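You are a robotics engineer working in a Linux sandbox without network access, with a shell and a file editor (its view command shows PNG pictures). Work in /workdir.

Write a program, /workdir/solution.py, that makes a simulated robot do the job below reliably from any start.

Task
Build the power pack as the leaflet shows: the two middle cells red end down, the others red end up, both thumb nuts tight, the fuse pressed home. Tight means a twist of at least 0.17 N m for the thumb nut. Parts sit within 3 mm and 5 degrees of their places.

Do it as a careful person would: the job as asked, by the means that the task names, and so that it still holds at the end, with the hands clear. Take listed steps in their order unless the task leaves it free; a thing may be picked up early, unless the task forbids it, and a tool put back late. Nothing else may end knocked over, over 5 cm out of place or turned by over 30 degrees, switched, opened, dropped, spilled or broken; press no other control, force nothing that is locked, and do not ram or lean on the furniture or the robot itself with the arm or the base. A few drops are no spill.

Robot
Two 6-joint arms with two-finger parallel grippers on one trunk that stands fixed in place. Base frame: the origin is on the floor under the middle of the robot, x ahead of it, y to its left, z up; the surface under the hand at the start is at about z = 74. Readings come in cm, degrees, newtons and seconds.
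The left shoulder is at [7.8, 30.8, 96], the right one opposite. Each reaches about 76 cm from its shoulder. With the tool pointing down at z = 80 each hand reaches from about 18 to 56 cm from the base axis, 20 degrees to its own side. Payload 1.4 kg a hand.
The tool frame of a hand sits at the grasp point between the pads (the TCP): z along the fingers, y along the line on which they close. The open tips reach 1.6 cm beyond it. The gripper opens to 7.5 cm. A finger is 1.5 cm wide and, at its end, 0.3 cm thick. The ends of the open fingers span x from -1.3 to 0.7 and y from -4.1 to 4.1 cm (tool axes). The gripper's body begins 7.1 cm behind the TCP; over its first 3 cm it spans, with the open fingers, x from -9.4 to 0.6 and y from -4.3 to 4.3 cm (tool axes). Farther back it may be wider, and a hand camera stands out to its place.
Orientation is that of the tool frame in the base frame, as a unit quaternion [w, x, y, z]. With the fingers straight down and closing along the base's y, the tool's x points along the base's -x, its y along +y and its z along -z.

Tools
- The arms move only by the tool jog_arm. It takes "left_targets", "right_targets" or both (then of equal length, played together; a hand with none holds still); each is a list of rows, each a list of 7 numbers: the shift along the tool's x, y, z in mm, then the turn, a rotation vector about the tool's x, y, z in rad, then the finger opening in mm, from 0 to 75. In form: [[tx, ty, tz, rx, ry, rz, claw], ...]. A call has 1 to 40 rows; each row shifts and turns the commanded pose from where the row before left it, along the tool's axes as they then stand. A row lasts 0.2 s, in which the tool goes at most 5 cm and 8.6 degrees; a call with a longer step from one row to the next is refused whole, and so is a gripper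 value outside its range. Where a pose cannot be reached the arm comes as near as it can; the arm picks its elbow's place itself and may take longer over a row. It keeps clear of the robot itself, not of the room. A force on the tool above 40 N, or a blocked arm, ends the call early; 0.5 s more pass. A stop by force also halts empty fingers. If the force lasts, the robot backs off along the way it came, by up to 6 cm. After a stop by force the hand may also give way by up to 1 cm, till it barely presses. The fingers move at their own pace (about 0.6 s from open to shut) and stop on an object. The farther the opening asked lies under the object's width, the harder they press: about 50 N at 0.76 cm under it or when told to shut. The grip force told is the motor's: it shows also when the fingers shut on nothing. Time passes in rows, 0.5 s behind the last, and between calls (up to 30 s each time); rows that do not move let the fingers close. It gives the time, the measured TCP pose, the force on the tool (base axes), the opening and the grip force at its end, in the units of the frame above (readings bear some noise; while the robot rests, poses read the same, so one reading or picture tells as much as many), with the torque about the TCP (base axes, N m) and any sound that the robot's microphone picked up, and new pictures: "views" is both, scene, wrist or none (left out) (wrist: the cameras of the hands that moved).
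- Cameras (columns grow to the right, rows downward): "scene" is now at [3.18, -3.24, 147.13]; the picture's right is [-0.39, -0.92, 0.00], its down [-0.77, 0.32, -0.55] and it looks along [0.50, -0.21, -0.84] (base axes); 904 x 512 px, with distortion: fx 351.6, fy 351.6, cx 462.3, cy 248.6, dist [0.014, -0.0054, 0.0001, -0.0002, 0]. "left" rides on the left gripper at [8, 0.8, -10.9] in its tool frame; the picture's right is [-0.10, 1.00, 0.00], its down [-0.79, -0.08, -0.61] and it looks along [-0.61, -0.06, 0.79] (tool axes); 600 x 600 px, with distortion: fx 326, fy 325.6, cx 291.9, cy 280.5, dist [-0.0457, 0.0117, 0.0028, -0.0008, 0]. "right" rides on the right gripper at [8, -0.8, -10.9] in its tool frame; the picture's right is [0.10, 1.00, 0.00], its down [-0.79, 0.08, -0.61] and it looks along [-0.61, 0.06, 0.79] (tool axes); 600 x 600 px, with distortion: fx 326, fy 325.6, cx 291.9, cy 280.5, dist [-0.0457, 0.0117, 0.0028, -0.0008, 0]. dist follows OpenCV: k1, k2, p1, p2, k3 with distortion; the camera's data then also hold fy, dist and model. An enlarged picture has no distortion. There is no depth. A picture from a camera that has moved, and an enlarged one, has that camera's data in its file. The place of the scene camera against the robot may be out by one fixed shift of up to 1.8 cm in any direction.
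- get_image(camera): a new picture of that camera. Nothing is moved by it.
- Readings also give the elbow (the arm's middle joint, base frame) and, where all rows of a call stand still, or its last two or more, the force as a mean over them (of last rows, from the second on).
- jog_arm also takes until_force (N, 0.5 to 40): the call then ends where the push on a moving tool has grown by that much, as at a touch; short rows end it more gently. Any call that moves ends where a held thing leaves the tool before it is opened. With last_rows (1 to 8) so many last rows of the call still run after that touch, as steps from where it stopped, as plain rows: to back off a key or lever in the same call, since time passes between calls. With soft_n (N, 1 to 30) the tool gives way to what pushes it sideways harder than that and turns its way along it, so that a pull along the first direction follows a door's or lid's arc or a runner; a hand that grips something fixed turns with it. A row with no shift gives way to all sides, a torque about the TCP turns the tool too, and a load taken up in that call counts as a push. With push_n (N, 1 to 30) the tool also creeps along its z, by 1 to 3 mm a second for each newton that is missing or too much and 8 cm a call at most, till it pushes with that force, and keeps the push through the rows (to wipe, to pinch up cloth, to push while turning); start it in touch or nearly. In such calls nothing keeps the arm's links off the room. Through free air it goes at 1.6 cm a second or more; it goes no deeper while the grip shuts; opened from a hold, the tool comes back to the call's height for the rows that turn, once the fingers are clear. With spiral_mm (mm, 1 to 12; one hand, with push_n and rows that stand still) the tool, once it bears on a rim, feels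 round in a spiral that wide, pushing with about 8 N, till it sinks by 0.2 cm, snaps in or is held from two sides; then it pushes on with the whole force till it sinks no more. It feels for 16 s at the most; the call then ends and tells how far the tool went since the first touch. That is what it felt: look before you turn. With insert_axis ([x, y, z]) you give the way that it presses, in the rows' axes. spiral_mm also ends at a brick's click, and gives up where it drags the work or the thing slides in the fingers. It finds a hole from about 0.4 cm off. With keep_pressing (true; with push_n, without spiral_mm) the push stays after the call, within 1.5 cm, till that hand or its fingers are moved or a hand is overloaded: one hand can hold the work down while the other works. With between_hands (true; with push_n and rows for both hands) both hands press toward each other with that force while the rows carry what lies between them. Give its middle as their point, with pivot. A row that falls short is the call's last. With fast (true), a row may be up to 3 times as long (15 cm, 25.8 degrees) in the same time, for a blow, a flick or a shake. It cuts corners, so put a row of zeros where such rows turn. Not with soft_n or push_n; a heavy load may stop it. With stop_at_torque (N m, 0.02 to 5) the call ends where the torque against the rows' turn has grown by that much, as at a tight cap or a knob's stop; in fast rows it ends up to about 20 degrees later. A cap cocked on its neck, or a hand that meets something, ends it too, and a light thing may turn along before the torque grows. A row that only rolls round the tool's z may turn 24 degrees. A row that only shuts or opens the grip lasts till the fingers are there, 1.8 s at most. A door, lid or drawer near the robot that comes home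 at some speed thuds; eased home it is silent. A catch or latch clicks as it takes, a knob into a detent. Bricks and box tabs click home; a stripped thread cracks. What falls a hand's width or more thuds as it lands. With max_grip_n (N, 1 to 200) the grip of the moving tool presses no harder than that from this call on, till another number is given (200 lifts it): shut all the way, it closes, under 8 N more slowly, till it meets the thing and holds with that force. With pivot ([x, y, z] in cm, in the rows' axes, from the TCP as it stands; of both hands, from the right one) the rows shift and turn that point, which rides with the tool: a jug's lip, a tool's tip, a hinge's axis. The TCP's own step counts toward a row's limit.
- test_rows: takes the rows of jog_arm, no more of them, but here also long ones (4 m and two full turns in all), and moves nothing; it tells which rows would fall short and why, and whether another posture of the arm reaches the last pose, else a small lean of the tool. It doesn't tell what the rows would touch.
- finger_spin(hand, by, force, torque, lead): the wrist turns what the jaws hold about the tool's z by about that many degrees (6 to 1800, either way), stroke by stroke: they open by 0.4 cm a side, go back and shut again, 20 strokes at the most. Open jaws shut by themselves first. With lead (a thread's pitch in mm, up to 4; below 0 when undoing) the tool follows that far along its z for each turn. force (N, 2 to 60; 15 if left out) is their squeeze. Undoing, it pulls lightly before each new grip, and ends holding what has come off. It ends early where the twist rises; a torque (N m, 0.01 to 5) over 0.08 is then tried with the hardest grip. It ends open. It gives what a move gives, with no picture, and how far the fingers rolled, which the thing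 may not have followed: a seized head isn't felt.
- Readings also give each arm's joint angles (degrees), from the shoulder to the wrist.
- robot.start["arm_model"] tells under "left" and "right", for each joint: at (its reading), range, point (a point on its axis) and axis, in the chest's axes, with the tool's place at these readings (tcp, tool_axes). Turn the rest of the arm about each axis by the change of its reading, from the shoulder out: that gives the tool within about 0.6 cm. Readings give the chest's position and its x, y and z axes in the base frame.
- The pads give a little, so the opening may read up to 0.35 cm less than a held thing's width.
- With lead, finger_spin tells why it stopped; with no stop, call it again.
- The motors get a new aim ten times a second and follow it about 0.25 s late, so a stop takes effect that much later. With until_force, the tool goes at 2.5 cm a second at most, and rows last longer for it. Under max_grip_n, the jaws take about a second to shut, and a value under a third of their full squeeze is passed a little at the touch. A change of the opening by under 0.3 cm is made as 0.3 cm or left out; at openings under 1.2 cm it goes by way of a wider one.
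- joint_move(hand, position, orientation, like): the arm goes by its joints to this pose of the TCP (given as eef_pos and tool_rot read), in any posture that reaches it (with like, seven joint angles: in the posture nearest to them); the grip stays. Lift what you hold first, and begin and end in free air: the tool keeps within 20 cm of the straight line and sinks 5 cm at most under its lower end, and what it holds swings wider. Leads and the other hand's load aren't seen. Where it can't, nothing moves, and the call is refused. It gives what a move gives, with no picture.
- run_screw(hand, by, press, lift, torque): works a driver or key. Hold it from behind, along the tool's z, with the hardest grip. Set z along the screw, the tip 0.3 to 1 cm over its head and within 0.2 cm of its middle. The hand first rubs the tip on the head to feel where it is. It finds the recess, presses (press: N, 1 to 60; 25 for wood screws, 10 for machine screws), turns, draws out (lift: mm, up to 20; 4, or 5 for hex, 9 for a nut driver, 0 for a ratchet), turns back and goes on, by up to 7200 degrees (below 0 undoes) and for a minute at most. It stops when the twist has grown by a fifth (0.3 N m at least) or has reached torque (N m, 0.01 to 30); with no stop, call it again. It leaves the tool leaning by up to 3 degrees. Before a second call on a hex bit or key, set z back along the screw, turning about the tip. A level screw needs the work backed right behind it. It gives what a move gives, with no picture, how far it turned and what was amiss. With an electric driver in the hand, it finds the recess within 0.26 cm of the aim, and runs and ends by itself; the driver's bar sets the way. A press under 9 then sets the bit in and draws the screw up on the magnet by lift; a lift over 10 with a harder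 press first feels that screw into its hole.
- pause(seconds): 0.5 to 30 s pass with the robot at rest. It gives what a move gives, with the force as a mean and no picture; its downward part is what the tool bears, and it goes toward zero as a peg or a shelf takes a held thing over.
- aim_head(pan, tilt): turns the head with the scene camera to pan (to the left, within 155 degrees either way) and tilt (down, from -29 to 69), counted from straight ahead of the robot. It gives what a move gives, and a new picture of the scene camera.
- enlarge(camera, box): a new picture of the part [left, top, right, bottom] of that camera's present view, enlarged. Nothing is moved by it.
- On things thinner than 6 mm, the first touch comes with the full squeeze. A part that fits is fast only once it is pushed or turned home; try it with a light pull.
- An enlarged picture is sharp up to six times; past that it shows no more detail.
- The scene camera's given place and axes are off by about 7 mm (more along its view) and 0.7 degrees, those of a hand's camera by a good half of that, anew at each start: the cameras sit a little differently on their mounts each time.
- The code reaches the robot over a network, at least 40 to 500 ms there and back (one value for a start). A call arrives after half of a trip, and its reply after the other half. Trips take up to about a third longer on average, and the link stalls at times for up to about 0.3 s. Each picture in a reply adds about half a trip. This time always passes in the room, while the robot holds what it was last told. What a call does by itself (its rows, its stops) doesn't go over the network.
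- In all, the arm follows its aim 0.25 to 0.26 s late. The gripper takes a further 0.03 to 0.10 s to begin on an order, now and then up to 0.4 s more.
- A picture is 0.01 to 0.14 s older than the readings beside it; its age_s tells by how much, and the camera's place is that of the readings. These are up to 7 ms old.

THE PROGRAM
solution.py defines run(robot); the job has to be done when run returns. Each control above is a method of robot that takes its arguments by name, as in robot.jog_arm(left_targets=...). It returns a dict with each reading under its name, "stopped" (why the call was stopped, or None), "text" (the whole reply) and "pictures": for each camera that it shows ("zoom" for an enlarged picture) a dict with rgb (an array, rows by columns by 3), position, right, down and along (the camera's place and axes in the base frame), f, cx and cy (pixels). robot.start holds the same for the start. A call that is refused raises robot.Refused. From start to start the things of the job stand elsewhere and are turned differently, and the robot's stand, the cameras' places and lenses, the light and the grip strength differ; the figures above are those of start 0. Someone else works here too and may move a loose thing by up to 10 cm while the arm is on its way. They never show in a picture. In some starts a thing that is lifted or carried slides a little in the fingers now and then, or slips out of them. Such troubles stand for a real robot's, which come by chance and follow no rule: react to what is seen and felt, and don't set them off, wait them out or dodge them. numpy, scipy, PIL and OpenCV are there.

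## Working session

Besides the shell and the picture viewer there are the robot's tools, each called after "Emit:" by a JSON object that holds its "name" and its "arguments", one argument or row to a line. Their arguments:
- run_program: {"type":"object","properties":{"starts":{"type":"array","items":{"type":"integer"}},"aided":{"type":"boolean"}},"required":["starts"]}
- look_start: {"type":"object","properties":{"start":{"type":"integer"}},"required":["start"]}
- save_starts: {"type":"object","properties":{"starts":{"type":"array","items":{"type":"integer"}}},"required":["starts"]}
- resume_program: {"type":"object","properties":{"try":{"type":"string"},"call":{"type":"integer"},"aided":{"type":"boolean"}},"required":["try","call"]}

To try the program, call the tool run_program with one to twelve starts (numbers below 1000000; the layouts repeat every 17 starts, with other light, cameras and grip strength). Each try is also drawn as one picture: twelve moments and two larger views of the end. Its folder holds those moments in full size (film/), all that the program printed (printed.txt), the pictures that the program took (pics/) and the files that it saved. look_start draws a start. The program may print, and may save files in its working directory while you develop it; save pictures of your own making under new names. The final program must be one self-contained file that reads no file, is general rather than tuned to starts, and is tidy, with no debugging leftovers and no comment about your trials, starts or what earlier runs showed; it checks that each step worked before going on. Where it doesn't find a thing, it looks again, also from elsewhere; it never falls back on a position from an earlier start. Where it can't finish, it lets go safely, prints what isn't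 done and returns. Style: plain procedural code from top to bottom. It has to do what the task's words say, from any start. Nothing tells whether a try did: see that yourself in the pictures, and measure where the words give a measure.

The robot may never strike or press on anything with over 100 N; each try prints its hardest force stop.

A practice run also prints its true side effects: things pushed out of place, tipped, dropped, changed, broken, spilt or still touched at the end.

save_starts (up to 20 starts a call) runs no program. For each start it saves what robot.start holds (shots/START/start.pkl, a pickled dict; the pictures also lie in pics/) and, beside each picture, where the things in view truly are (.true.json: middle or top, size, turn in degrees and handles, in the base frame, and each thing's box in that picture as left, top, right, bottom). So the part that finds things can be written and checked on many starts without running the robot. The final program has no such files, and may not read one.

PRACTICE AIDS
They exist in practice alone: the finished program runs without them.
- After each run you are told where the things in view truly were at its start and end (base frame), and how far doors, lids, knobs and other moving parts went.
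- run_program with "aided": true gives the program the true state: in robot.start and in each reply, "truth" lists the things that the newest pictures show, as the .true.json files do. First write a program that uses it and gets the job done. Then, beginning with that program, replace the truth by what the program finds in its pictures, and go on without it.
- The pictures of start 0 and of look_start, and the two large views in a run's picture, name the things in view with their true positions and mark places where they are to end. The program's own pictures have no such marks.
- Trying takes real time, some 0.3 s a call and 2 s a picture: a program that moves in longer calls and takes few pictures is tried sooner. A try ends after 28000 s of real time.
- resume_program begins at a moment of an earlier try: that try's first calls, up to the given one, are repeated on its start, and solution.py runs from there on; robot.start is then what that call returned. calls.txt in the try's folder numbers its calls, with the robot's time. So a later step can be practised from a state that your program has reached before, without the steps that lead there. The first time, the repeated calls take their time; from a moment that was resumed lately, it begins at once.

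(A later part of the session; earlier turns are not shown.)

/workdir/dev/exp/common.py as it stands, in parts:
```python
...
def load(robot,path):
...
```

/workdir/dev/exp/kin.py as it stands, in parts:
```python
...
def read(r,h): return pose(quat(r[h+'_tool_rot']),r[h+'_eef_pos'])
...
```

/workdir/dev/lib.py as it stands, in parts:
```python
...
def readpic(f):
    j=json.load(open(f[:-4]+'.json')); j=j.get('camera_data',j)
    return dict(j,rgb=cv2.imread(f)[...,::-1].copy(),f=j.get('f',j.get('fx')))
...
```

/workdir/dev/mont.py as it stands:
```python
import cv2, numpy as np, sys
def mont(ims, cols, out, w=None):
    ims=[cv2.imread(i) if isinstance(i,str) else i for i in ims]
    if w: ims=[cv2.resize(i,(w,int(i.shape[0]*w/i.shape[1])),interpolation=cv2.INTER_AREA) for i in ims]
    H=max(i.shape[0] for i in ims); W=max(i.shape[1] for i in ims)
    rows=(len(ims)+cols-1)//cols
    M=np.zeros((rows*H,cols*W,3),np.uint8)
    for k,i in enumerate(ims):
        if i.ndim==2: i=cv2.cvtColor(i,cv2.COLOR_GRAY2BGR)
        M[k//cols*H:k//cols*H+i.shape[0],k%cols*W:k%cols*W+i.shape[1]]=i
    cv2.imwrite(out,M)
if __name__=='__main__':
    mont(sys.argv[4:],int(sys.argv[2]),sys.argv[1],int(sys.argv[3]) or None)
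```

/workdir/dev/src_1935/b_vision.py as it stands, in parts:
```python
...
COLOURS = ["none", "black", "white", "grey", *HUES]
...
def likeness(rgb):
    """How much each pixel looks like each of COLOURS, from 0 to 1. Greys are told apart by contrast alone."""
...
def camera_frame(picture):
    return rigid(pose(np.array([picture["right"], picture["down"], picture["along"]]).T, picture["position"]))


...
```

Emit:
{"name": "run_program", "arguments": {
  "starts": [5010,5011,5012,5013,5014,5015,5016,5017,5018,5019,5020,5021]
}}

```text
start 5010: the program ran to its end; ended at 1367 s after 597 calls; force stops 0; side effects: none; picture: runs/064_start5010/film.png
truly, at the start (base frame, cm): pack base middle [46.6, -2.9, 78.9], turned -95.0 degrees; cell middle [59.2, 20.4, 77.2], turned -17.0 degrees; cell middle [50.8, 16.9, 77.6], turned -60.0 degrees; cell middle [58.1, 2.8, 77.2], turned -175.0 degrees; cell middle [43.8, 18.3, 77.6], turned -60.0 degrees; cell middle [46.1, 14.3, 77.6], turned -60.0 degrees; cell middle [35.0, 3.2, 77.2], turned -18.0 degrees; spacer frame middle [33.0, 17.9, 74.4], turned -99.0 degrees; wide contact cap middle [36.8, -23.0, 74.6], turned -159.0 degrees; narrow contact cap middle [57.3, -2.8, 74.6], turned 3.0 degrees; thumb nut middle [30.7, -12.0, 74.7], turned 113.0 degrees; thumb nut middle [35.8, -13.3, 74.7], turned 83.0 degrees; fuse middle [39.6, -35.6, 74.4], turned -25.0 degrees; blue plug middle [33.1, 41.5, 74.6], turned -90.0 degrees; white plug middle [32.9, 37.0, 74.6], turned -90.0 degrees; purple plug middle [33.1, 32.5, 74.5], turned -90.0 degrees
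truly, at the end (base frame, cm): pack base middle [37.5, -2.1, 78.9], turned -118.0 degrees; cell middle [37.8, -5.2, 78.5], turned -130.0 degrees; cell middle [36.0, -1.3, 78.5], turned -60.0 degrees; cell middle [34.8, -3.6, 78.5], turned 98.0 degrees; cell middle [39.1, -2.8, 78.5], turned 35.0 degrees; cell middle [37.4, 1.1, 78.5], turned -70.0 degrees; spacer frame middle [37.5, -2.0, 80.6], turned -118.0 degrees; wide contact cap middle [38.2, -0.9, 81.7], turned -118.0 degrees; narrow contact cap middle [36.3, -4.4, 81.7], turned 61.0 degrees; protection board middle [37.6, -2.0, 82.4], turned -118.0 degrees; thumb nut middle [40.2, 2.9, 83.3], turned -98.0 degrees; thumb nut middle [34.9, -7.0, 83.3], turned 85.0 degrees; fuse middle [37.5, -2.0, 84.3], turned 61.0 degrees; blue plug middle [33.1, 41.5, 74.6], turned -90.0 degrees; white plug middle [32.9, 37.0, 74.6], turned -90.0 degrees; purple plug middle [33.1, 32.5, 74.5], turned -90.0 degrees
Trouble: the fingers did not shut on the fuse
The pack is built.

start 5011: the program ran to its end; ended at 1416 s after 583 calls; force stops 0; side effects: none; picture: runs/064_start5011/film.png
truly, at the start (base frame, cm): pack base middle [49.9, -5.7, 78.9], turned -135.0 degrees; cell middle [57.5, 10.1, 77.2], turned -85.0 degrees; cell middle [49.3, 12.3, 77.6], turned -94.0 degrees; cell middle [49.0, 7.7, 77.6], turned -94.0 degrees; cell middle [44.3, 17.3, 77.6], turned -94.0 degrees; cell middle [43.9, 12.7, 77.6], turned -94.0 degrees; cell middle [29.2, -7.6, 77.2], turned 85.0 degrees; spacer frame middle [31.3, 9.0, 74.4], turned -100.0 degrees; wide contact cap middle [31.2, -38.9, 74.6], turned -83.0 degrees; narrow contact cap middle [63.3, -36.0, 74.6], turned 62.0 degrees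; protection board middle [35.8, -23.8, 75.4], turned -116.0 degrees; thumb nut middle [35.5, -2.7, 74.7], turned -9.0 degrees; thumb nut middle [37.7, -11.8, 74.7], turned 175.0 degrees; fuse middle [54.1, -18.3, 74.4], turned 7.0 degrees; blue plug middle [33.1, 36.5, 74.6], turned -90.0 degrees; white plug middle [32.9, 32.0, 74.6], turned -90.0 degrees
truly, at the end (base frame, cm): pack base middle [39.4, -7.4, 78.9], turned -112.0 degrees; cell middle [36.9, -9.3, 78.5], turned -176.0 degrees; cell middle [40.0, -10.5, 78.5], turned 163.0 degrees; cell middle [38.9, -4.2, 78.5], turned -133.0 degrees; cell middle [37.8, -6.7, 78.5], turned -51.0 degrees; cell middle [41.0, -8.0, 78.5], turned -87.0 degrees; spacer frame middle [39.4, -7.4, 80.6], turned -112.0 degrees; wide contact cap middle [39.9, -6.1, 81.7], turned 68.0 degrees; narrow contact cap middle [38.5, -9.9, 81.7], turned 68.0 degrees; protection board middle [39.4, -7.5, 82.4], turned -112.0 degrees; thumb nut middle [37.3, -12.6, 83.3], turned -84.0 degrees; thumb nut middle [41.5, -2.2, 83.3], turned 30.0 degrees; fuse middle [39.4, -7.5, 84.3], turned 68.0 degrees; blue plug middle [33.1, 36.5, 74.6], turned -90.0 degrees; white plug middle [32.9, 32.0, 74.6], turned -90.0 degrees; purple plug middle [33.2, 27.5, 74.5], turned -90.0 degrees
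The pack is built.

start 5012: the program ran to its end; ended at 1399 s after 543 calls; force stops 0; side effects: none; picture: runs/064_start5012/film.png
truly, at the start (base frame, cm): pack base middle [34.4, -0.1, 78.9], turned -90.0 degrees; cell middle [47.2, 15.1, 77.2], turned -154.0 degrees; cell middle [43.3, 15.0, 77.2], turned -141.0 degrees; cell middle [46.4, 4.1, 77.2], turned 58.0 degrees; cell middle [34.7, 21.7, 77.6], turned -90.0 degrees; cell middle [34.7, 17.1, 77.6], turned -90.0 degrees; cell middle [34.7, 12.5, 77.6], turned -90.0 degrees; spacer frame middle [22.6, 15.0, 74.4], turned -74.0 degrees; wide contact cap middle [37.4, -33.6, 74.6], turned 98.0 degrees; narrow contact cap middle [45.1, -4.2, 74.6], turned -157.0 degrees; protection board middle [34.6, -20.3, 76.2], turned -31.0 degrees; thumb nut middle [21.2, -2.6, 74.7], turned -70.0 degrees; thumb nut middle [23.1, -7.1, 74.7], turned -83.0 degrees; fuse middle [22.2, -30.8, 74.4], turned -86.0 degrees; cell holder middle [37.4, 17.1, 74.8], turned -90.0 degrees; pink lead middle [35.5, 28.2, 74.3]
truly, at the end (base frame, cm): pack base middle [34.6, 0.1, 78.9], turned -92.0 degrees; cell middle [36.2, -2.6, 78.5], turned 9.0 degrees; cell middle [33.1, 2.9, 78.5], turned 122.0 degrees; cell middle [32.9, -2.5, 78.5], turned 5.0 degrees; cell middle [36.3, 0.1, 78.5], turned 59.0 degrees; cell middle [33.0, 0.2, 78.5], turned -36.0 degrees; cell middle [36.4, 2.7, 78.5], turned 76.0 degrees; spacer frame middle [34.6, 0.1, 80.6], turned -92.0 degrees; wide contact cap middle [34.7, 1.5, 81.7], turned -93.0 degrees; narrow contact cap middle [34.5, -2.6, 81.7], turned -93.0 degrees; protection board middle [34.6, 0.2, 82.4], turned -92.0 degrees; thumb nut middle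 [34.4, -5.5, 83.3], turned -52.0 degrees; thumb nut middle [34.8, 5.7, 83.3], turned 30.0 degrees; fuse middle [34.6, 0.1, 84.3], turned 88.0 degrees; blue plug middle [23.1, 41.5, 74.6], turned -90.0 degrees; white plug middle [22.9, 37.0, 74.6], turned -90.0 degrees
The pack is built.

start 5013: the program ran to its end; ended at 1545 s after 654 calls; force stops 0; side effects: none; picture: runs/064_start5013/film.png
truly, at the start (base frame, cm): pack base middle [59.4, -2.3, 78.9], turned 86.0 degrees; cell middle [64.8, 12.4, 77.2], turned -142.0 degrees; cell middle [56.6, 16.4, 77.6], turned -109.0 degrees; cell middle [55.1, 12.0, 77.6], turned -109.0 degrees; cell middle [52.9, 22.5, 77.6], turned -109.0 degrees; cell middle [51.4, 18.1, 77.6], turned -109.0 degrees; cell middle [37.8, -7.4, 77.2], turned -51.0 degrees; spacer frame middle [41.4, 16.1, 74.4], turned -88.0 degrees; wide contact cap middle [37.5, -16.1, 74.6], turned -53.0 degrees; narrow contact cap middle [37.6, -23.7, 74.6], turned 103.0 degrees; protection board middle [50.4, -39.9, 75.4], turned -39.0 degrees; thumb nut middle [49.6, 2.5, 74.7], turned -15.0 degrees; thumb nut middle [44.9, 3.9, 74.7], turned -62.0 degrees; fuse middle [53.4, -14.6, 74.6], turned 14.0 degrees; blue plug middle [38.1, 41.5, 74.6], turned -90.0 degrees; white plug middle [37.9, 37.0, 74.6], turned -90.0 degrees
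truly, at the end (base frame, cm): pack base middle [37.9, -9.6, 78.9], turned 83.0 degrees; cell middle [36.5, -6.7, 78.5], turned 66.0 degrees; cell middle [35.9, -12.0, 78.5], turned 117.0 degrees; cell middle [36.2, -9.4, 78.5], turned -114.0 degrees; spacer frame middle [37.8, -9.6, 80.6], turned -97.0 degrees; wide contact cap middle [37.7, -10.9, 81.7], turned 84.0 degrees; narrow contact cap middle [38.2, -6.9, 81.7], turned -97.0 degrees; protection board middle [37.9, -9.6, 82.4], turned 84.0 degrees; thumb nut middle [38.5, -4.0, 83.3], turned 107.0 degrees; thumb nut middle [37.2, -15.2, 83.3], turned 173.0 degrees; fuse middle [37.9, -9.6, 84.3], turned 83.0 degrees; blue plug middle [38.1, 41.5, 74.6], turned -90.0 degrees; white plug middle [37.9, 37.0, 74.6], turned -90.0 degrees; purple plug middle [38.2, 32.5, 74.5], turned -90.0 degrees; pink plug middle [38.2, 28.0, 74.5], turned -90.0 degrees; blue lead middle [50.5, 41.7, 74.3]
Trouble: something has slipped out of the left hand
The pack is built.

start 5014: the program ran to its end; ended at 1457 s after 547 calls; force stops 0; side effects: none; picture: runs/064_start5014/film.png
truly, at the start (base frame, cm): pack base middle [51.8, -2.5, 78.9], turned -134.0 degrees; cell middle [55.4, 15.1, 77.2], turned -79.0 degrees; cell middle [49.0, 17.8, 77.6], turned -92.0 degrees; cell middle [48.9, 13.2, 77.6], turned -92.0 degrees; cell middle [43.7, 22.6, 77.6], turned -92.0 degrees; cell middle [43.6, 18.0, 77.6], turned -92.0 degrees; cell middle [31.2, -0.1, 77.2], turned 94.0 degrees; spacer frame middle [30.9, 10.5, 74.4], turned -93.0 degrees; wide contact cap middle [48.8, -38.0, 74.6], turned 151.0 degrees; narrow contact cap middle [33.1, -37.5, 74.6], turned 166.0 degrees;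 protection board middle [55.8, -21.9, 75.4], turned -85.0 degrees; thumb nut middle [40.0, -23.3, 74.7], turned -134.0 degrees; thumb nut middle [38.4, 5.2, 74.7], turned -71.0 degrees; fuse middle [30.7, -29.3, 74.4], turned 133.0 degrees; blue plug middle [33.1, 41.5, 74.6], turned -90.0 degrees; white plug middle [32.9, 37.0, 74.6], turned -90.0 degrees
truly, at the end (base frame, cm): pack base middle [38.1, -7.5, 78.9], turned -169.0 degrees; cell middle [41.1, -8.7, 78.5], turned -24.0 degrees; cell middle [35.1, -6.4, 78.5], turned -74.0 degrees; cell middle [35.8, -9.7, 78.5], turned -13.0 degrees; cell middle [40.4, -5.3, 78.5], turned 79.0 degrees; cell middle [37.8, -5.9, 78.5], turned -119.0 degrees; cell middle [38.5, -9.2, 78.5], turned -170.0 degrees; spacer frame middle [38.1, -7.5, 80.6], turned -169.0 degrees; wide contact cap middle [39.4, -7.3, 81.7], turned -169.0 degrees; narrow contact cap middle [35.5, -8.0, 81.7], turned -168.0 degrees; protection board middle [38.2, -7.6, 82.4], turned -169.0 degrees; thumb nut middle [32.6, -8.6, 83.3], turned 40.0 degrees; thumb nut middle [43.6, -6.4, 83.3], turned -74.0 degrees; fuse middle [38.2, -7.6, 84.3], turned 11.0 degrees; blue plug middle [33.1, 41.5, 74.6], turned -90.0 degrees; white plug middle [32.9, 37.0, 74.6], turned -90.0 degrees
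Trouble: the fuse is not where it was
The pack is built.

start 5015: the program ran to its end; ended at 1302 s after 588 calls; force stops 0; side effects: none; picture: runs/064_start5015/film.png
truly, at the start (base frame, cm): pack base middle [49.3, -1.8, 78.9], turned -88.0 degrees; cell middle [55.1, 30.1, 77.2], turned -114.0 degrees; cell middle [55.4, 16.2, 77.6], turned -85.0 degrees; cell middle [61.6, -5.3, 77.2], turned -59.0 degrees; cell middle [49.6, 20.3, 77.6], turned -85.0 degrees; cell middle [50.0, 15.7, 77.6], turned -85.0 degrees; cell middle [35.2, 14.9, 77.2], turned -122.0 degrees; spacer frame middle [42.1, 16.6, 74.4], turned -90.0 degrees; wide contact cap middle [35.0, -27.5, 74.6], turned -86.0 degrees; narrow contact cap middle [60.2, -35.5, 74.6], turned -81.0 degrees; protection board middle [43.4, -33.5, 75.4], turned -89.0 degrees; thumb nut middle [39.4, -1.3, 74.7], turned -172.0 degrees; thumb nut middle [38.4, -16.9, 74.7], turned 147.0 degrees; fuse middle [53.7, -41.5, 74.4], turned -51.0 degrees; blue plug middle [38.1, 41.5, 74.6], turned -90.0 degrees; white plug middle [37.9, 37.0, 74.6], turned -90.0 degrees
truly, at the end (base frame, cm): pack base middle [39.3, -4.5, 78.9], turned -103.0 degrees; cell middle [41.6, -2.3, 78.5], turned 125.0 degrees; cell middle [40.3, -7.5, 78.5], turned 178.0 degrees; cell middle [37.0, -6.8, 78.5], turned -17.0 degrees; cell middle [38.3, -1.5, 78.5], turned 177.0 degrees; cell middle [37.6, -4.1, 78.5], turned 107.0 degrees; cell middle [41.0, -4.9, 78.5], turned -8.0 degrees; spacer frame middle [39.3, -4.5, 80.6], turned -104.0 degrees; wide contact cap middle [39.7, -3.2, 81.7], turned -104.0 degrees; narrow contact cap middle [38.6, -7.1, 81.7], turned -104.0 degrees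; protection board middle [39.3, -4.5, 82.4], turned -104.0 degrees; thumb nut middle [40.6, 0.9, 83.3], turned 173.0 degrees; thumb nut middle [38.0, -9.9, 83.3], turned -74.0 degrees; fuse middle [39.3, -4.6, 84.3], turned 77.0 degrees; blue plug middle [38.1, 41.5, 74.6], turned -90.0 degrees; white plug middle [37.9, 37.0, 74.6], turned -90.0 degrees
The pack is built.

start 5016: the program ran to its end; ended at 1380 s after 614 calls; force stops 0; side effects: none; picture: runs/064_start5016/film.png
truly, at the start (base frame, cm): pack base middle [50.5, -12.4, 78.9], turned -14.0 degrees; cell middle [58.9, 6.3, 77.2], turned 147.0 degrees; cell middle [49.9, 7.0, 77.6], turned -97.0 degrees; cell middle [49.3, 2.5, 77.6], turned -97.0 degrees; cell middle [45.1, 12.3, 77.6], turned -97.0 degrees; cell middle [44.6, 7.7, 77.6], turned -97.0 degrees; cell middle [31.4, -10.9, 77.2], turned -178.0 degrees; spacer frame middle [34.8, 5.8, 74.4], turned -90.0 degrees; wide contact cap middle [36.1, -18.6, 74.6], turned -31.0 degrees; narrow contact cap middle [48.3, -48.5, 74.6], turned -46.0 degrees; protection board middle [58.8, -37.6, 75.8], turned -176.0 degrees; thumb nut middle [32.5, -6.1, 74.7], turned -84.0 degrees; thumb nut middle [33.9, -33.0, 74.7], turned -160.0 degrees; fuse middle [37.7, -40.2, 74.4], turned 47.0 degrees; blue plug middle [33.1, 31.5, 74.6], turned -90.0 degrees; white plug middle [32.9, 27.0, 74.6], turned -90.0 degrees
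truly, at the end (base frame, cm): pack base middle [46.9, -13.3, 78.9], turned -80.0 degrees; cell middle [45.7, -16.3, 78.5], turned 103.0 degrees; cell middle [49.0, -15.7, 78.5], turned -63.0 degrees; cell middle [44.8, -10.9, 78.5], turned 136.0 degrees; cell middle [45.3, -13.6, 78.5], turned -80.0 degrees; cell middle [48.1, -10.4, 78.5], turned 32.0 degrees; spacer frame middle [46.9, -13.3, 80.6], turned -80.0 degrees; wide contact cap middle [46.7, -12.0, 81.7], turned -80.0 degrees; narrow contact cap middle [47.3, -16.0, 81.7], turned 100.0 degrees; protection board middle [46.9, -13.4, 82.4], turned -80.0 degrees; thumb nut middle [47.9, -18.8, 83.3], turned 109.0 degrees; thumb nut middle [45.9, -7.8, 83.3], turned -152.0 degrees; fuse middle [46.9, -13.4, 84.3], turned 99.0 degrees; blue plug middle [33.1, 31.5, 74.6], turned -90.0 degrees; white plug middle [32.9, 27.0, 74.6], turned -90.0 degrees; purple plug middle [33.2, 22.5, 74.5], turned -90.0 degrees
Trouble: the cell is not where it was
Trouble: the fingers did not shut on the fuse
The pack is built.

start 5017: the program ran to its end; ended at 1330 s after 508 calls; force stops 0; side effects: none; picture: runs/064_start5017/film.png
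truly, at the start (base frame, cm): pack base middle [44.8, -0.3, 78.9], turned 173.0 degrees; cell middle [40.3, 25.5, 77.2], turned -93.0 degrees; cell middle [46.0, 16.1, 77.6], turned -92.0 degrees; cell middle [45.8, 11.5, 77.6], turned -92.0 degrees; cell middle [40.8, 20.9, 77.6], turned -92.0 degrees; cell middle [40.6, 16.3, 77.6], turned -92.0 degrees; cell middle [25.6, -7.3, 77.2], turned 10.0 degrees; spacer frame middle [31.8, 15.4, 74.4], turned -80.0 degrees; wide contact cap middle [52.6, -19.4, 74.6], turned 66.0 degrees; narrow contact cap middle [30.1, -13.8, 74.6], turned -133.0 degrees; protection board middle [39.7, -24.0, 76.0], turned -176.0 degrees; thumb nut middle [29.0, -24.2, 74.7], turned -175.0 degrees; thumb nut middle [28.9, 3.9, 74.7], turned -148.0 degrees; fuse middle [23.8, -16.0, 74.4], turned 172.0 degrees; cell holder middle [43.3, 16.2, 74.8], turned -92.0 degrees; board rest middle [40.4, -18.1, 75.0], turned -86.0 degrees
truly, at the end (base frame, cm): pack base middle [34.8, -0.9, 78.9], turned 150.0 degrees; cell middle [35.6, 0.6, 78.5], turned -17.0 degrees; cell middle [33.3, 1.9, 78.5], turned -111.0 degrees; cell middle [36.2, -3.7, 78.5], turned 19.0 degrees; cell middle [31.6, -1.0, 78.5], turned -127.0 degrees; cell middle [37.9, -0.8, 78.5], turned 16.0 degrees; cell middle [33.9, -2.3, 78.5], turned 171.0 degrees; spacer frame middle [34.8, -0.9, 80.6], turned -30.0 degrees; wide contact cap middle [35.9, -1.5, 81.7], turned -30.0 degrees; narrow contact cap middle [32.4, 0.5, 81.7], turned 150.0 degrees; protection board middle [34.8, -1.0, 82.4], turned 150.0 degrees; thumb nut middle [29.9, 1.9, 83.3], turned 34.0 degrees; thumb nut middle [39.6, -3.7, 83.3], turned 124.0 degrees; fuse middle [34.8, -1.0,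 84.3], turned 150.0 degrees; blue plug middle [28.1, 41.5, 74.6], turned -90.0 degrees; white plug middle [27.9, 37.0, 74.6], turned -90.0 degrees
The pack is built.

start 5018: the program ran to its end; ended at 1394 s after 582 calls; force stops 0; side effects: none; picture: runs/064_start5018/film.png
truly, at the start (base frame, cm): pack base middle [44.0, -2.5, 78.9], turned -5.0 degrees; cell middle [54.5, 18.2, 77.2], turned 142.0 degrees; cell middle [42.7, 13.7, 77.6], turned -66.0 degrees; cell middle [44.6, 9.5, 77.6], turned -66.0 degrees; cell middle [35.9, 15.7, 77.6], turned -66.0 degrees; cell middle [37.8, 11.5, 77.6], turned -66.0 degrees; cell middle [26.3, -17.1, 77.2], turned 178.0 degrees; spacer frame middle [27.0, 12.4, 74.4], turned -101.0 degrees; wide contact cap middle [33.1, -35.3, 74.6], turned 83.0 degrees; narrow contact cap middle [29.8, -21.2, 74.6], turned 84.0 degrees; protection board middle [48.3, -26.8, 75.8], turned 157.0 degrees; thumb nut middle [29.2, -9.3, 74.7], turned -67.0 degrees; thumb nut middle [24.2, -28.0, 74.7], turned -51.0 degrees; fuse middle [43.0, -16.3, 74.4], turned -83.0 degrees; blue plug middle [28.1, 36.5, 74.6], turned -90.0 degrees; white plug middle [27.9, 32.0, 74.6], turned -90.0 degrees
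truly, at the end (base frame, cm): pack base middle [36.4, -3.8, 78.9], turned -30.0 degrees; cell middle [37.9, -6.6, 78.5], turned 94.0 degrees; cell middle [37.2, -2.4, 78.5], turned 14.0 degrees; cell middle [34.9, -1.0, 78.5], turned -102.0 degrees; cell middle [33.2, -3.9, 78.5], turned -95.0 degrees; cell middle [35.5, -5.3, 78.5], turned -46.0 degrees; spacer frame middle [36.4, -3.8, 80.6], turned -30.0 degrees; wide contact cap middle [35.2, -3.1, 81.7], turned -30.0 degrees; narrow contact cap middle [38.7, -5.1, 81.7], turned -30.0 degrees; protection board middle [36.4, -3.9, 82.4], turned -30.0 degrees; thumb nut middle [41.3, -6.6, 83.3], turned -132.0 degrees; thumb nut middle [31.5, -1.0, 83.3], turned 174.0 degrees; fuse middle [36.4, -3.9, 84.3], turned 149.0 degrees; blue plug middle [28.1, 36.5, 74.6], turned -90.0 degrees; white plug middle [27.9, 32.0, 74.6], turned -90.0 degrees; purple plug middle [28.2, 27.5, 74.5], turned -90.0 degrees
Trouble: the nut is not where it was
Trouble: the fingers did not shut on the fuse
The pack is built.

start 5019: the program ran to its end; ended at 1451 s after 583 calls; force stops 0; side effects: none; picture: runs/064_start5019/film.png
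truly, at the start (base frame, cm): pack base middle [54.2, -0.5, 78.9], turned 159.0 degrees; cell middle [59.2, 24.6, 77.2], turned 85.0 degrees; cell middle [55.2, 14.8, 77.6], turned -90.0 degrees; cell middle [55.2, 10.2, 77.6], turned -90.0 degrees; cell middle [49.8, 19.4, 77.6], turned -90.0 degrees; cell middle [49.8, 14.8, 77.6], turned -90.0 degrees; cell middle [34.2, -8.1, 77.2], turned -114.0 degrees; spacer frame middle [38.2, 17.4, 74.4], turned -108.0 degrees; wide contact cap middle [52.3, -40.0, 74.6], turned 2.0 degrees; narrow contact cap middle [34.3, -15.1, 74.6], turned -119.0 degrees; protection board middle [55.0, -17.2, 76.2], turned 160.0 degrees; thumb nut middle [38.6, 5.9, 74.7], turned -77.0 degrees; thumb nut middle [41.4, -5.9, 74.7], turned -128.0 degrees; fuse middle [41.1, -30.7, 74.4], turned -139.0 degrees; blue plug middle [38.1, 41.5, 74.6], turned -90.0 degrees; white plug middle [37.9, 37.0, 74.6], turned -90.0 degrees
truly, at the end (base frame, cm): pack base middle [42.4, -9.6, 78.9], turned 124.0 degrees; cell middle [45.3, -10.9, 78.5], turned 18.0 degrees; cell middle [42.3, -6.4, 78.5], turned -96.0 degrees; cell middle [39.5, -8.3, 78.5], turned -135.0 degrees; cell middle [41.0, -10.6, 78.5], turned 54.0 degrees; cell middle [43.8, -8.7, 78.5], turned -9.0 degrees; cell middle [42.5, -12.8, 78.5], turned -143.0 degrees; spacer frame middle [42.4, -9.6, 80.6], turned -56.0 degrees; wide contact cap middle [43.2, -10.8, 81.7], turned 124.0 degrees; narrow contact cap middle [40.9, -7.4, 81.7], turned -57.0 degrees; protection board middle [42.4, -9.6, 82.4], turned 124.0 degrees; thumb nut middle [45.5, -14.3, 83.3], turned 53.0 degrees; thumb nut middle [39.3, -5.0, 83.3], turned 159.0 degrees; fuse middle [42.4, -9.5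, 84.4], turned 123.0 degrees; blue plug middle [38.1, 41.5, 74.6], turned -90.0 degrees; white plug middle [37.9, 37.0, 74.6], turned -90.0 degrees
The pack is built.

start 5020: the program ran to its end; ended at 1512 s after 627 calls; force stops 0; side effects: none; picture: runs/064_start5020/film.png
truly, at the start (base frame, cm): pack base middle [59.9, -2.5, 78.9], turned -84.0 degrees; cell middle [64.8, 15.1, 77.2], turned -48.0 degrees; cell middle [60.2, 14.7, 77.2], turned -79.0 degrees; cell middle [54.9, 12.1, 77.6], turned -90.0 degrees; cell middle [40.7, 24.1, 77.2], turned 64.0 degrees; cell middle [49.5, 16.7, 77.6], turned -90.0 degrees; cell middle [34.2, 7.6, 77.2], turned 117.0 degrees; spacer frame middle [34.4, 18.6, 74.4], turned 93.0 degrees; wide contact cap middle [40.8, -28.7, 74.6], turned -71.0 degrees; narrow contact cap middle [54.2, -36.0, 74.6], turned 173.0 degrees; protection board middle [41.7, 9.5, 75.4], turned 76.0 degrees; thumb nut middle [43.4, -10.7, 74.7], turned -44.0 degrees; thumb nut middle [41.1, -15.8, 74.7], turned -126.0 degrees; fuse middle [34.0, -13.0, 74.4], turned -175.0 degrees; blue plug middle [38.1, 41.5, 74.6], turned -90.0 degrees; white plug middle [37.9, 37.0, 74.6], turned -90.0 degrees
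truly, at the end (base frame, cm): pack base middle [40.2, -4.0, 78.9], turned -82.0 degrees; cell middle [38.9, -6.9, 78.5], turned -98.0 degrees; cell middle [38.2, -1.5, 78.5], turned -162.0 degrees; cell middle [41.9, -3.8, 78.5], turned -97.0 degrees; cell middle [41.5, -1.1, 78.5], turned 179.0 degrees; cell middle [38.5, -4.2, 78.5], turned 103.0 degrees; spacer frame middle [40.2, -4.0, 80.6], turned 98.0 degrees; wide contact cap middle [40.0, -2.7, 81.7], turned 97.0 degrees; narrow contact cap middle [40.6, -6.7, 81.7], turned -82.0 degrees; protection board middle [40.2, -4.1, 82.4], turned -83.0 degrees; thumb nut middle [39.5, 1.5, 83.3], turned -51.0 degrees; thumb nut middle [41.0, -9.6, 83.3], turned -16.0 degrees; fuse middle [40.2, -4.1, 84.3], turned 97.0 degrees; blue plug middle [38.1, 41.5, 74.6], turned -90.0 degrees; white plug middle [37.9, 37.0, 74.6], turned -90.0 degrees; purple plug middle [38.2, 32.5, 74.5], turned -90.0 degrees
Trouble: the nut is not where it was
The pack is built.

start 5021: the program ran to its end; ended at 1607 s after 713 calls; force stops 0; side effects: none; picture: runs/064_start5021/film.png
truly, at the start (base frame, cm): pack base middle [50.5, -1.5, 78.9], turned -90.0 degrees; cell middle [59.9, 24.2, 77.2], turned 49.0 degrees; cell middle [54.9, 16.7, 77.6], turned -90.0 degrees; cell middle [59.3, -2.8, 77.2], turned 88.0 degrees; cell middle [47.3, 24.7, 77.2], turned -94.0 degrees; cell middle [49.5, 16.7, 77.6], turned -90.0 degrees; cell middle [34.6, -8.1, 77.2], turned -60.0 degrees; spacer frame middle [37.7, 16.3, 74.4], turned -115.0 degrees; wide contact cap middle [61.3, -9.6, 74.6], turned 108.0 degrees; narrow contact cap middle [35.8, -21.8, 74.6], turned 117.0 degrees; protection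 board middle [51.5, -19.0, 76.2], turned -97.0 degrees; thumb nut middle [35.7, 1.8, 74.7], turned 167.0 degrees; thumb nut middle [40.4, 1.3, 74.7], turned -76.0 degrees; fuse middle [42.7, -22.0, 74.4], turned -153.0 degrees; blue plug middle [38.1, 41.5, 74.6], turned -90.0 degrees; white plug middle [37.9, 37.0, 74.6], turned -90.0 degrees
truly, at the end (base frame, cm): pack base middle [37.4, -4.5, 78.9], turned -101.0 degrees; cell middle [38.6, -7.5, 78.5], turned -40.0 degrees; cell middle [36.3, -1.5, 78.5], turned -165.0 degrees; cell middle [35.2, -6.9, 78.5], turned 165.0 degrees; cell middle [35.7, -4.2, 78.5], turned 120.0 degrees; spacer frame middle [37.4, -4.5, 80.6], turned -101.0 degrees; wide contact cap middle [37.6, -3.2, 81.7], turned 78.0 degrees; narrow contact cap middle [36.9, -7.3, 81.7], turned -101.0 degrees; protection board middle [37.4, -4.6, 82.4], turned -101.0 degrees; thumb nut middle [38.5, 1.0, 83.3], turned -111.0 degrees; thumb nut middle [36.3, -10.0, 83.3], turned 72.0 degrees; fuse middle [37.4, -4.6, 84.3], turned 78.0 degrees; blue plug middle [38.1, 41.5, 74.6], turned -90.0 degrees; white plug middle [37.9, 37.0, 74.6], turned -90.0 degrees; purple plug middle [38.2, 32.5, 74.5], turned -90.0 degrees; pink plug middle [38.2, 28.0, 74.5], turned -90.0 degrees
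Trouble: something has slipped out of the right hand
Trouble: the fingers do not get round the cell
Trouble: something has slipped out of the right hand
The pack is built.
```

```bash
cd /workdir/dev; cat > t_pol.py <<'E'
exec(open('lib.py').read())
ims=[]
for d in sorted(glob.glob('/workdir/runs/%s_start*'%sys.argv[1])):
    fs=sorted(glob.glob(d+'/pics/*_zoom.png'),key=lambda f:int(f.split('/')[-1].split('_')[0])); best=None
    for f in fs[len(fs)//5:]:
        j=json.load(open(f[:-4]+'.json')); j=j.get('camera_data',j)
        if j['position'][2]>125: continue
        im=cv2.imread(f); L=likeness(cv2.resize(im,(300,300))[...,::-1].astype(np.float32))
        red=cv2.morphologyEx((L[...,COLOURS.index('red')]>.6).astype(np.uint8),cv2.MORPH_OPEN,np.ones((4,4)))
        st=cv2.connectedComponentsWithStats(red)[2][1:]; big=st[st[:,4]>150]
        if len(big)>=4 and np.ptp(big[np.argsort(-big[:,4])[:4],:2],axis=0).max()<150 and (L[...,COLOURS.index('green')]>.6).sum()>1200: best=(im,f)
    im=best[0].copy() if best else np.zeros((600,600,3),np.uint8)
    cv2.putText(im,d[-4:]+' '+(best[1].split('/')[-1][:3] if best else ''),(8,45),0,1.5,(0,255,255),3); ims.append(im)
mont(ims,4,'a.png',340)
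E
python3 t_pol.py 064
```

```text
(no output)
```

View /workdir/dev/a.png

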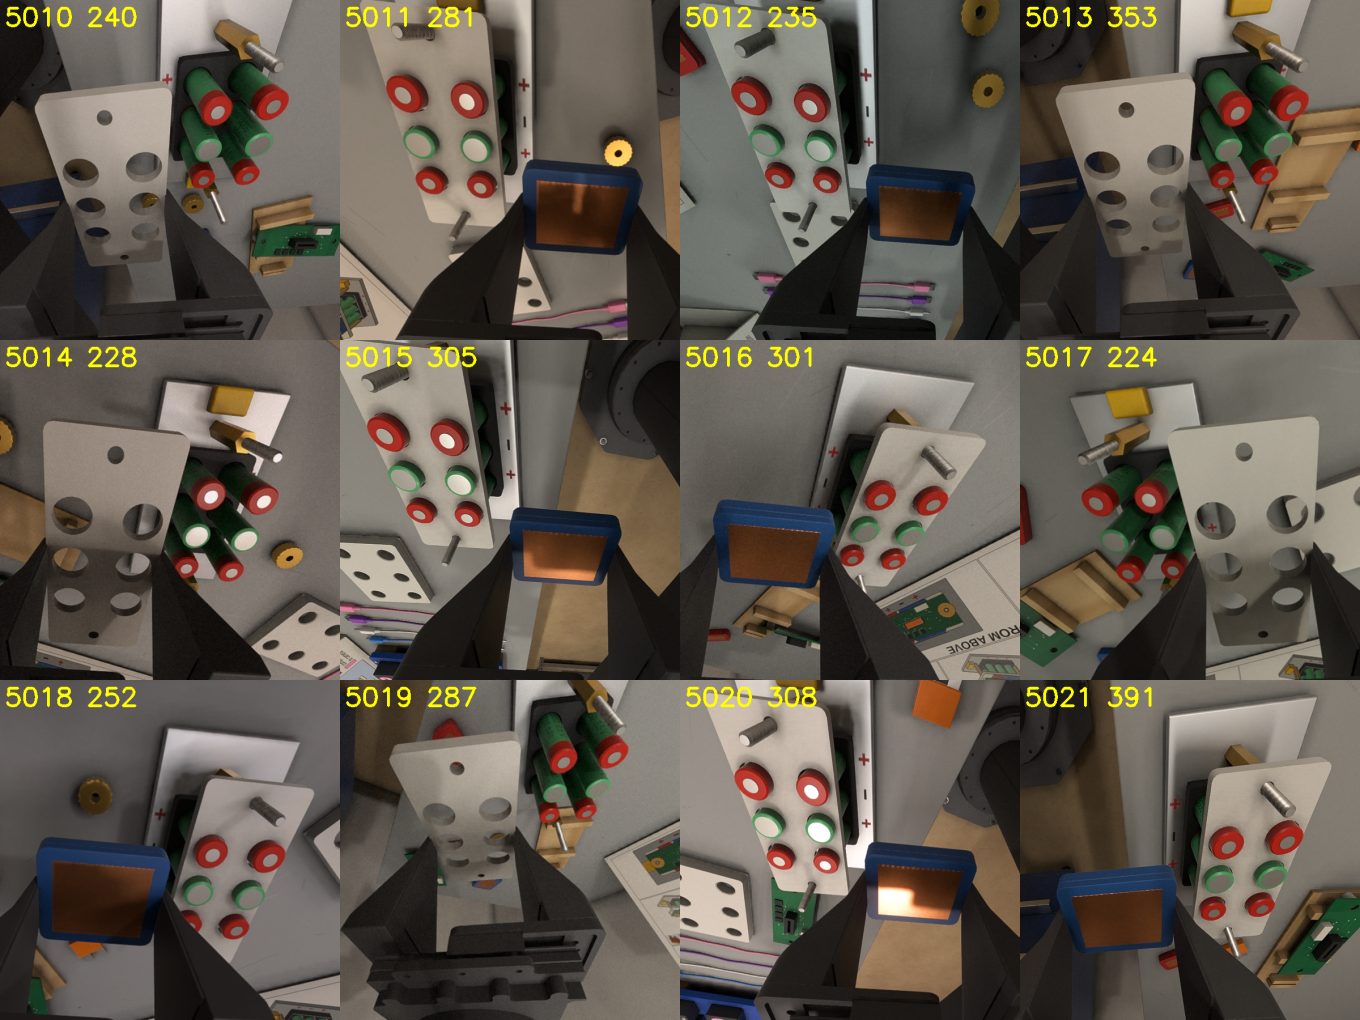

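```bash
cd /workdir; ls; wc -l solution.py; md5sum solution.py; ls -la solution.py; python3 -m py_compile solution.py && echo compiled; grep -nE "open\(|pickle|np\.load|imread|imwrite|savefig|truth|\.save\(" solution.py | head
```

```text
__pycache__
dev
pics
runs
shots
solution.py
start0
2561 solution.py
5ef5639fd6d96e08c2be5e73c09667cc  solution.py
-rw-r--r-- 1 agent agent 129284 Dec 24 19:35 solution.py
compiled
```

Emit:
{"name": "run_program", "arguments": {
  "starts": [6008,6009,6010,6011,6012],
  "aided": false
}}

```text
start 6008: the program ran to its end; ended at 1590 s after 592 calls; force stops 0; side effects: none; picture: runs/065_start6008/film.png
truly, at the start (base frame, cm): pack base middle [49.7, -0.4, 78.9], turned -82.0 degrees; cell middle [62.8, 22.2, 77.2], turned -151.0 degrees; cell middle [56.6, 17.2, 77.6], turned -86.0 degrees; cell middle [60.2, 6.7, 77.2], turned -150.0 degrees; cell middle [50.9, 21.4, 77.6], turned -86.0 degrees; cell middle [51.2, 16.8, 77.6], turned -86.0 degrees; cell middle [40.1, 0.2, 77.2], turned -159.0 degrees; spacer frame middle [41.0, 17.1, 74.4], turned -87.0 degrees; wide contact cap middle [39.7, -23.7, 74.6], turned -51.0 degrees; narrow contact cap middle [33.8, 10.0, 74.6], turned -9.0 degrees; protection board middle [58.7, -32.3, 75.4], turned -124.0 degrees; thumb nut middle [35.8, -10.3, 74.7], turned 106.0 degrees; thumb nut middle [36.6, -4.4, 74.7], turned -88.0 degrees; fuse middle [39.3, -15.6, 74.4], turned -76.0 degrees; pink plug middle [38.1, 28.0, 74.5], turned -90.0 degrees; purple plug middle [38.1, 32.5, 74.5], turned -90.0 degrees
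truly, at the end (base frame, cm): pack base middle [39.1, -7.3, 78.9], turned -83.0 degrees; cell middle [41.1, -9.7, 78.5], turned 135.0 degrees; cell middle [37.1, -4.8, 78.5], turned -160.0 degrees; cell middle [37.7, -10.1, 78.5], turned 140.0 degrees; cell middle [40.5, -4.4, 78.5], turned 127.0 degrees; cell middle [37.4, -7.4, 78.5], turned 129.0 degrees; cell middle [40.8, -7.1, 78.5], turned -132.0 degrees; spacer frame middle [39.1, -7.3, 80.6], turned -83.0 degrees; wide contact cap middle [39.0, -5.9, 81.7], turned 96.0 degrees; narrow contact cap middle [39.4, -10.0, 81.7], turned 97.0 degrees; protection board middle [39.1, -7.3, 82.4], turned -84.0 degrees; thumb nut middle [38.4, -1.7, 83.3], turned 119.0 degrees; thumb nut middle [39.8, -12.9, 83.3], turned -176.0 degrees; fuse middle [39.1, -7.4, 84.3], turned 96.0 degrees; blue plug middle [38.1, 41.5, 74.6], turned -90.0 degrees; white plug middle [37.9, 37.0, 74.6], turned -90.0 degrees
Trouble: the frame is not where it was
The pack is built.

start 6009: the program ran to its end; ended at 1302 s after 586 calls; force stops 0; side effects: none; picture: runs/065_start6009/film.png
truly, at the start (base frame, cm): pack base middle [45.5, -1.5, 78.9], turned -90.0 degrees; cell middle [60.0, 15.3, 77.2], turned 19.0 degrees; cell middle [49.9, 16.7, 77.6], turned -90.0 degrees; cell middle [59.7, 7.4, 77.2], turned 151.0 degrees; cell middle [45.0, 26.3, 77.2], turned 175.0 degrees; cell middle [44.5, 16.7, 77.6], turned -90.0 degrees; cell middle [35.8, 0.7, 77.2], turned 41.0 degrees; spacer frame middle [34.3, 22.3, 74.4], turned 178.0 degrees; wide contact cap middle [56.1, -14.3, 74.6], turned -17.0 degrees; narrow contact cap middle [35.9, -24.1, 74.6], turned 45.0 degrees; protection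 board middle [55.3, -31.1, 75.4], turned -88.0 degrees; thumb nut middle [31.6, -13.9, 74.7], turned 46.0 degrees; thumb nut middle [32.9, -7.8, 74.7], turned 83.0 degrees; fuse middle [36.5, -34.6, 74.4], turned 116.0 degrees; blue plug middle [33.1, 41.5, 74.6], turned -90.0 degrees; white plug middle [32.9, 37.0, 74.6], turned -90.0 degrees
truly, at the end (base frame, cm): pack base middle [36.6, -2.0, 78.9], turned -107.0 degrees; cell middle [37.4, -5.1, 78.5], turned -51.0 degrees; cell middle [39.0, 0.1, 78.5], turned 176.0 degrees; cell middle [34.1, -4.0, 78.5], turned 77.0 degrees; cell middle [34.9, -1.4, 78.5], turned 82.0 degrees; cell middle [35.8, 1.1, 78.5], turned 168.0 degrees; spacer frame middle [36.6, -2.0, 80.6], turned 72.0 degrees; wide contact cap middle [37.0, -0.7, 81.7], turned 73.0 degrees; narrow contact cap middle [35.8, -4.6, 81.7], turned 73.0 degrees; protection board middle [36.5, -2.0, 82.4], turned -108.0 degrees; thumb nut middle [38.3, 3.4, 83.3], turned -32.0 degrees; thumb nut middle [34.9, -7.3, 83.3], turned 34.0 degrees; fuse middle [36.5, -2.1, 84.3], turned 72.0 degrees; blue plug middle [33.1, 41.5, 74.6], turned -90.0 degrees; white plug middle [32.9, 37.0, 74.6], turned -90.0 degrees; purple plug middle [33.2, 32.5, 74.5], turned -90.0 degrees
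The pack is built.

start 6010: the program ran to its end; ended at 1249 s after 527 calls; force stops 0; side effects: none; picture: runs/065_start6010/film.png
truly, at the start (base frame, cm): pack base middle [36.7, -3.4, 78.9], turned -87.0 degrees; cell middle [38.5, 26.1, 77.2], turned 122.0 degrees; cell middle [44.0, 13.4, 77.6], turned -102.0 degrees; cell middle [43.1, 8.9, 77.6], turned -102.0 degrees; cell middle [39.7, 19.0, 77.6], turned -102.0 degrees; cell middle [38.7, 14.5, 77.6], turned -102.0 degrees; cell middle [25.5, -0.2, 77.2], turned 32.0 degrees; spacer frame middle [23.7, 17.6, 74.4], turned -92.0 degrees; wide contact cap middle [47.0, -7.0, 74.6], turned 167.0 degrees; narrow contact cap middle [29.0, -15.9, 74.6], turned 83.0 degrees; protection board middle [35.0, -40.3, 75.4], turned -60.0 degrees; thumb nut middle [20.6, 3.2, 74.7], turned -110.0 degrees; thumb nut middle [30.3, -27.0, 74.7], turned 180.0 degrees; fuse middle [47.7, -25.0, 74.4], turned -97.0 degrees; board rest middle [37.2, -22.2, 75.0], turned -90.0 degrees; cell holder middle [41.4, 13.9, 74.8], turned -102.0 degrees
truly, at the end (base frame, cm): pack base middle [36.5, -3.5, 78.9], turned -109.0 degrees; cell middle [38.1, -4.1, 78.5], turned 152.0 degrees; cell middle [34.0, -5.5, 78.5], turned 177.0 degrees; cell middle [35.8, -0.4, 78.5], turned 145.0 degrees; cell middle [34.9, -2.9, 78.5], turned -93.0 degrees; cell middle [37.2, -6.5, 78.5], turned 176.0 degrees; cell middle [39.0, -1.5, 78.5], turned 119.0 degrees; spacer frame middle [36.5, -3.5, 80.6], turned -109.0 degrees; wide contact cap middle [37.0, -2.2, 81.7], turned -110.0 degrees; narrow contact cap middle [35.6, -6.0, 81.7], turned 71.0 degrees; protection board middle [36.5, -3.5,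 82.4], turned -109.0 degrees; thumb nut middle [34.7, -8.8, 83.3], turned 153.0 degrees; thumb nut middle [38.3, 1.8, 83.3], turned -107.0 degrees; fuse middle [36.5, -3.5, 84.3], turned 71.0 degrees; blue plug middle [23.1, 41.5, 74.6], turned -90.0 degrees; white plug middle [22.9, 37.0, 74.6], turned -90.0 degrees
Trouble: the right hand was stopped: it fell short
The pack is built.

start 6011: the program ran to its end; ended at 1534 s after 668 calls; force stops 0; side effects: none; picture: runs/065_start6011/film.png
truly, at the start (base frame, cm): pack base middle [56.0, 1.4, 78.9], turned 165.0 degrees; cell middle [64.7, 24.5, 77.2], turned -93.0 degrees; cell middle [53.6, 16.0, 77.6], turned -90.0 degrees; cell middle [53.6, 11.4, 77.6], turned -90.0 degrees; cell middle [40.7, 22.5, 77.2], turned 8.0 degrees; cell middle [48.2, 16.0, 77.6], turned -90.0 degrees; cell middle [43.5, -9.7, 77.2], turned 118.0 degrees; spacer frame middle [37.6, 12.7, 74.4], turned -105.0 degrees; wide contact cap middle [39.1, -16.8, 74.6], turned 149.0 degrees; narrow contact cap middle [42.2, -26.6, 74.6], turned -54.0 degrees; protection board middle [62.3, -18.2, 75.4], turned -89.0 degrees; thumb nut middle [42.3, -2.7, 74.7], turned -41.0 degrees; thumb nut middle [37.1, -0.8, 74.7], turned 178.0 degrees; fuse middle [34.0, -24.7, 74.4], turned -119.0 degrees; blue plug middle [38.1, 41.5, 74.6], turned -90.0 degrees; white plug middle [37.9, 37.0, 74.6], turned -90.0 degrees
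truly, at the end (base frame, cm): pack base middle [41.1, -14.5, 78.9], turned -137.0 degrees; cell middle [38.0, -15.1, 78.5], turned -124.0 degrees; cell middle [44.3, -14.0, 78.5], turned -110.0 degrees; cell middle [42.0, -11.5, 78.5], turned 171.0 degrees; cell middle [42.3, -15.7, 78.5], turned -53.0 degrees; cell middle [40.3, -17.6, 78.5], turned 67.0 degrees; cell middle [40.0, -13.3, 78.5], turned -143.0 degrees; spacer frame middle [41.1, -14.6, 80.6], turned -138.0 degrees; wide contact cap middle [42.1, -13.6, 81.7], turned -138.0 degrees; narrow contact cap middle [39.2, -16.4, 81.7], turned 43.0 degrees; protection board middle [41.1, -14.5, 82.4], turned -138.0 degrees; thumb nut middle [37.0, -18.3, 83.3], turned -174.0 degrees; thumb nut middle [45.3, -10.7, 83.3], turned 60.0 degrees; fuse middle [41.1, -14.5, 84.3], turned 43.0 degrees; blue plug middle [38.1, 41.5, 74.6], turned -90.0 degrees; white plug middle [37.9, 37.0, 74.6], turned -90.0 degrees
Trouble: the nut is not where it was
The pack is built.

start 6012: the program ran to its end; ended at 1481 s after 568 calls; force stops 0; side effects: none; picture: runs/065_start6012/film.png
truly, at the start (base frame, cm): pack base middle [55.7, 0.2, 78.9], turned -167.0 degrees; cell middle [64.0, 22.8, 77.2], turned -36.0 degrees; cell middle [57.3, 16.6, 77.6], turned -98.0 degrees; cell middle [56.6, 12.0, 77.6], turned -98.0 degrees; cell middle [52.6, 21.9, 77.6], turned -98.0 degrees; cell middle [51.9, 17.3, 77.6], turned -98.0 degrees; cell middle [37.3, -0.4, 77.2], turned 151.0 degrees; spacer frame middle [40.7, 14.6, 74.4], turned -93.0 degrees; wide contact cap middle [44.6, -20.4, 74.6], turned 151.0 degrees; narrow contact cap middle [61.6, -13.4, 74.6], turned 8.0 degrees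; protection board middle [43.7, -32.9, 75.4], turned -72.0 degrees; thumb nut middle [33.7, -24.3, 74.7], turned 82.0 degrees; thumb nut middle [38.2, -6.4, 74.7], turned -63.0 degrees; fuse middle [48.3, -16.4, 74.4], turned 114.0 degrees; blue plug middle [38.1, 41.5, 74.6], turned -90.0 degrees; white plug middle [37.9, 37.0, 74.6], turned -90.0 degrees
truly, at the end (base frame, cm): pack base middle [37.8, -10.1, 78.9], turned -110.0 degrees; cell middle [35.4, -12.0, 78.5], turned -143.0 degrees; cell middle [38.6, -13.1, 78.5], turned 149.0 degrees; cell middle [36.3, -9.5, 78.5], turned -42.0 degrees; cell middle [37.2, -6.9, 78.5], turned 155.0 degrees; spacer frame middle [37.9, -10.1, 80.6], turned -110.0 degrees; wide contact cap middle [38.4, -8.8, 81.7], turned 70.0 degrees; narrow contact cap middle [37.0, -12.6, 81.7], turned 70.0 degrees; protection board middle [37.9, -10.0, 82.4], turned -110.0 degrees; thumb nut middle [39.7, -4.8, 83.3], turned -152.0 degrees; thumb nut middle [35.9, -15.3, 83.3], turned -126.0 degrees; fuse middle [37.9, -10.1, 84.3], turned -111.0 degrees; blue plug middle [38.1, 41.5, 74.6], turned -90.0 degrees; white plug middle [37.9, 37.0, 74.6], turned -90.0 degrees; purple plug middle [38.1, 32.5, 74.5], turned -90.0 degrees; pink plug middle [38.1, 28.0, 74.5], turned -90.0 degrees
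The pack is built.
```

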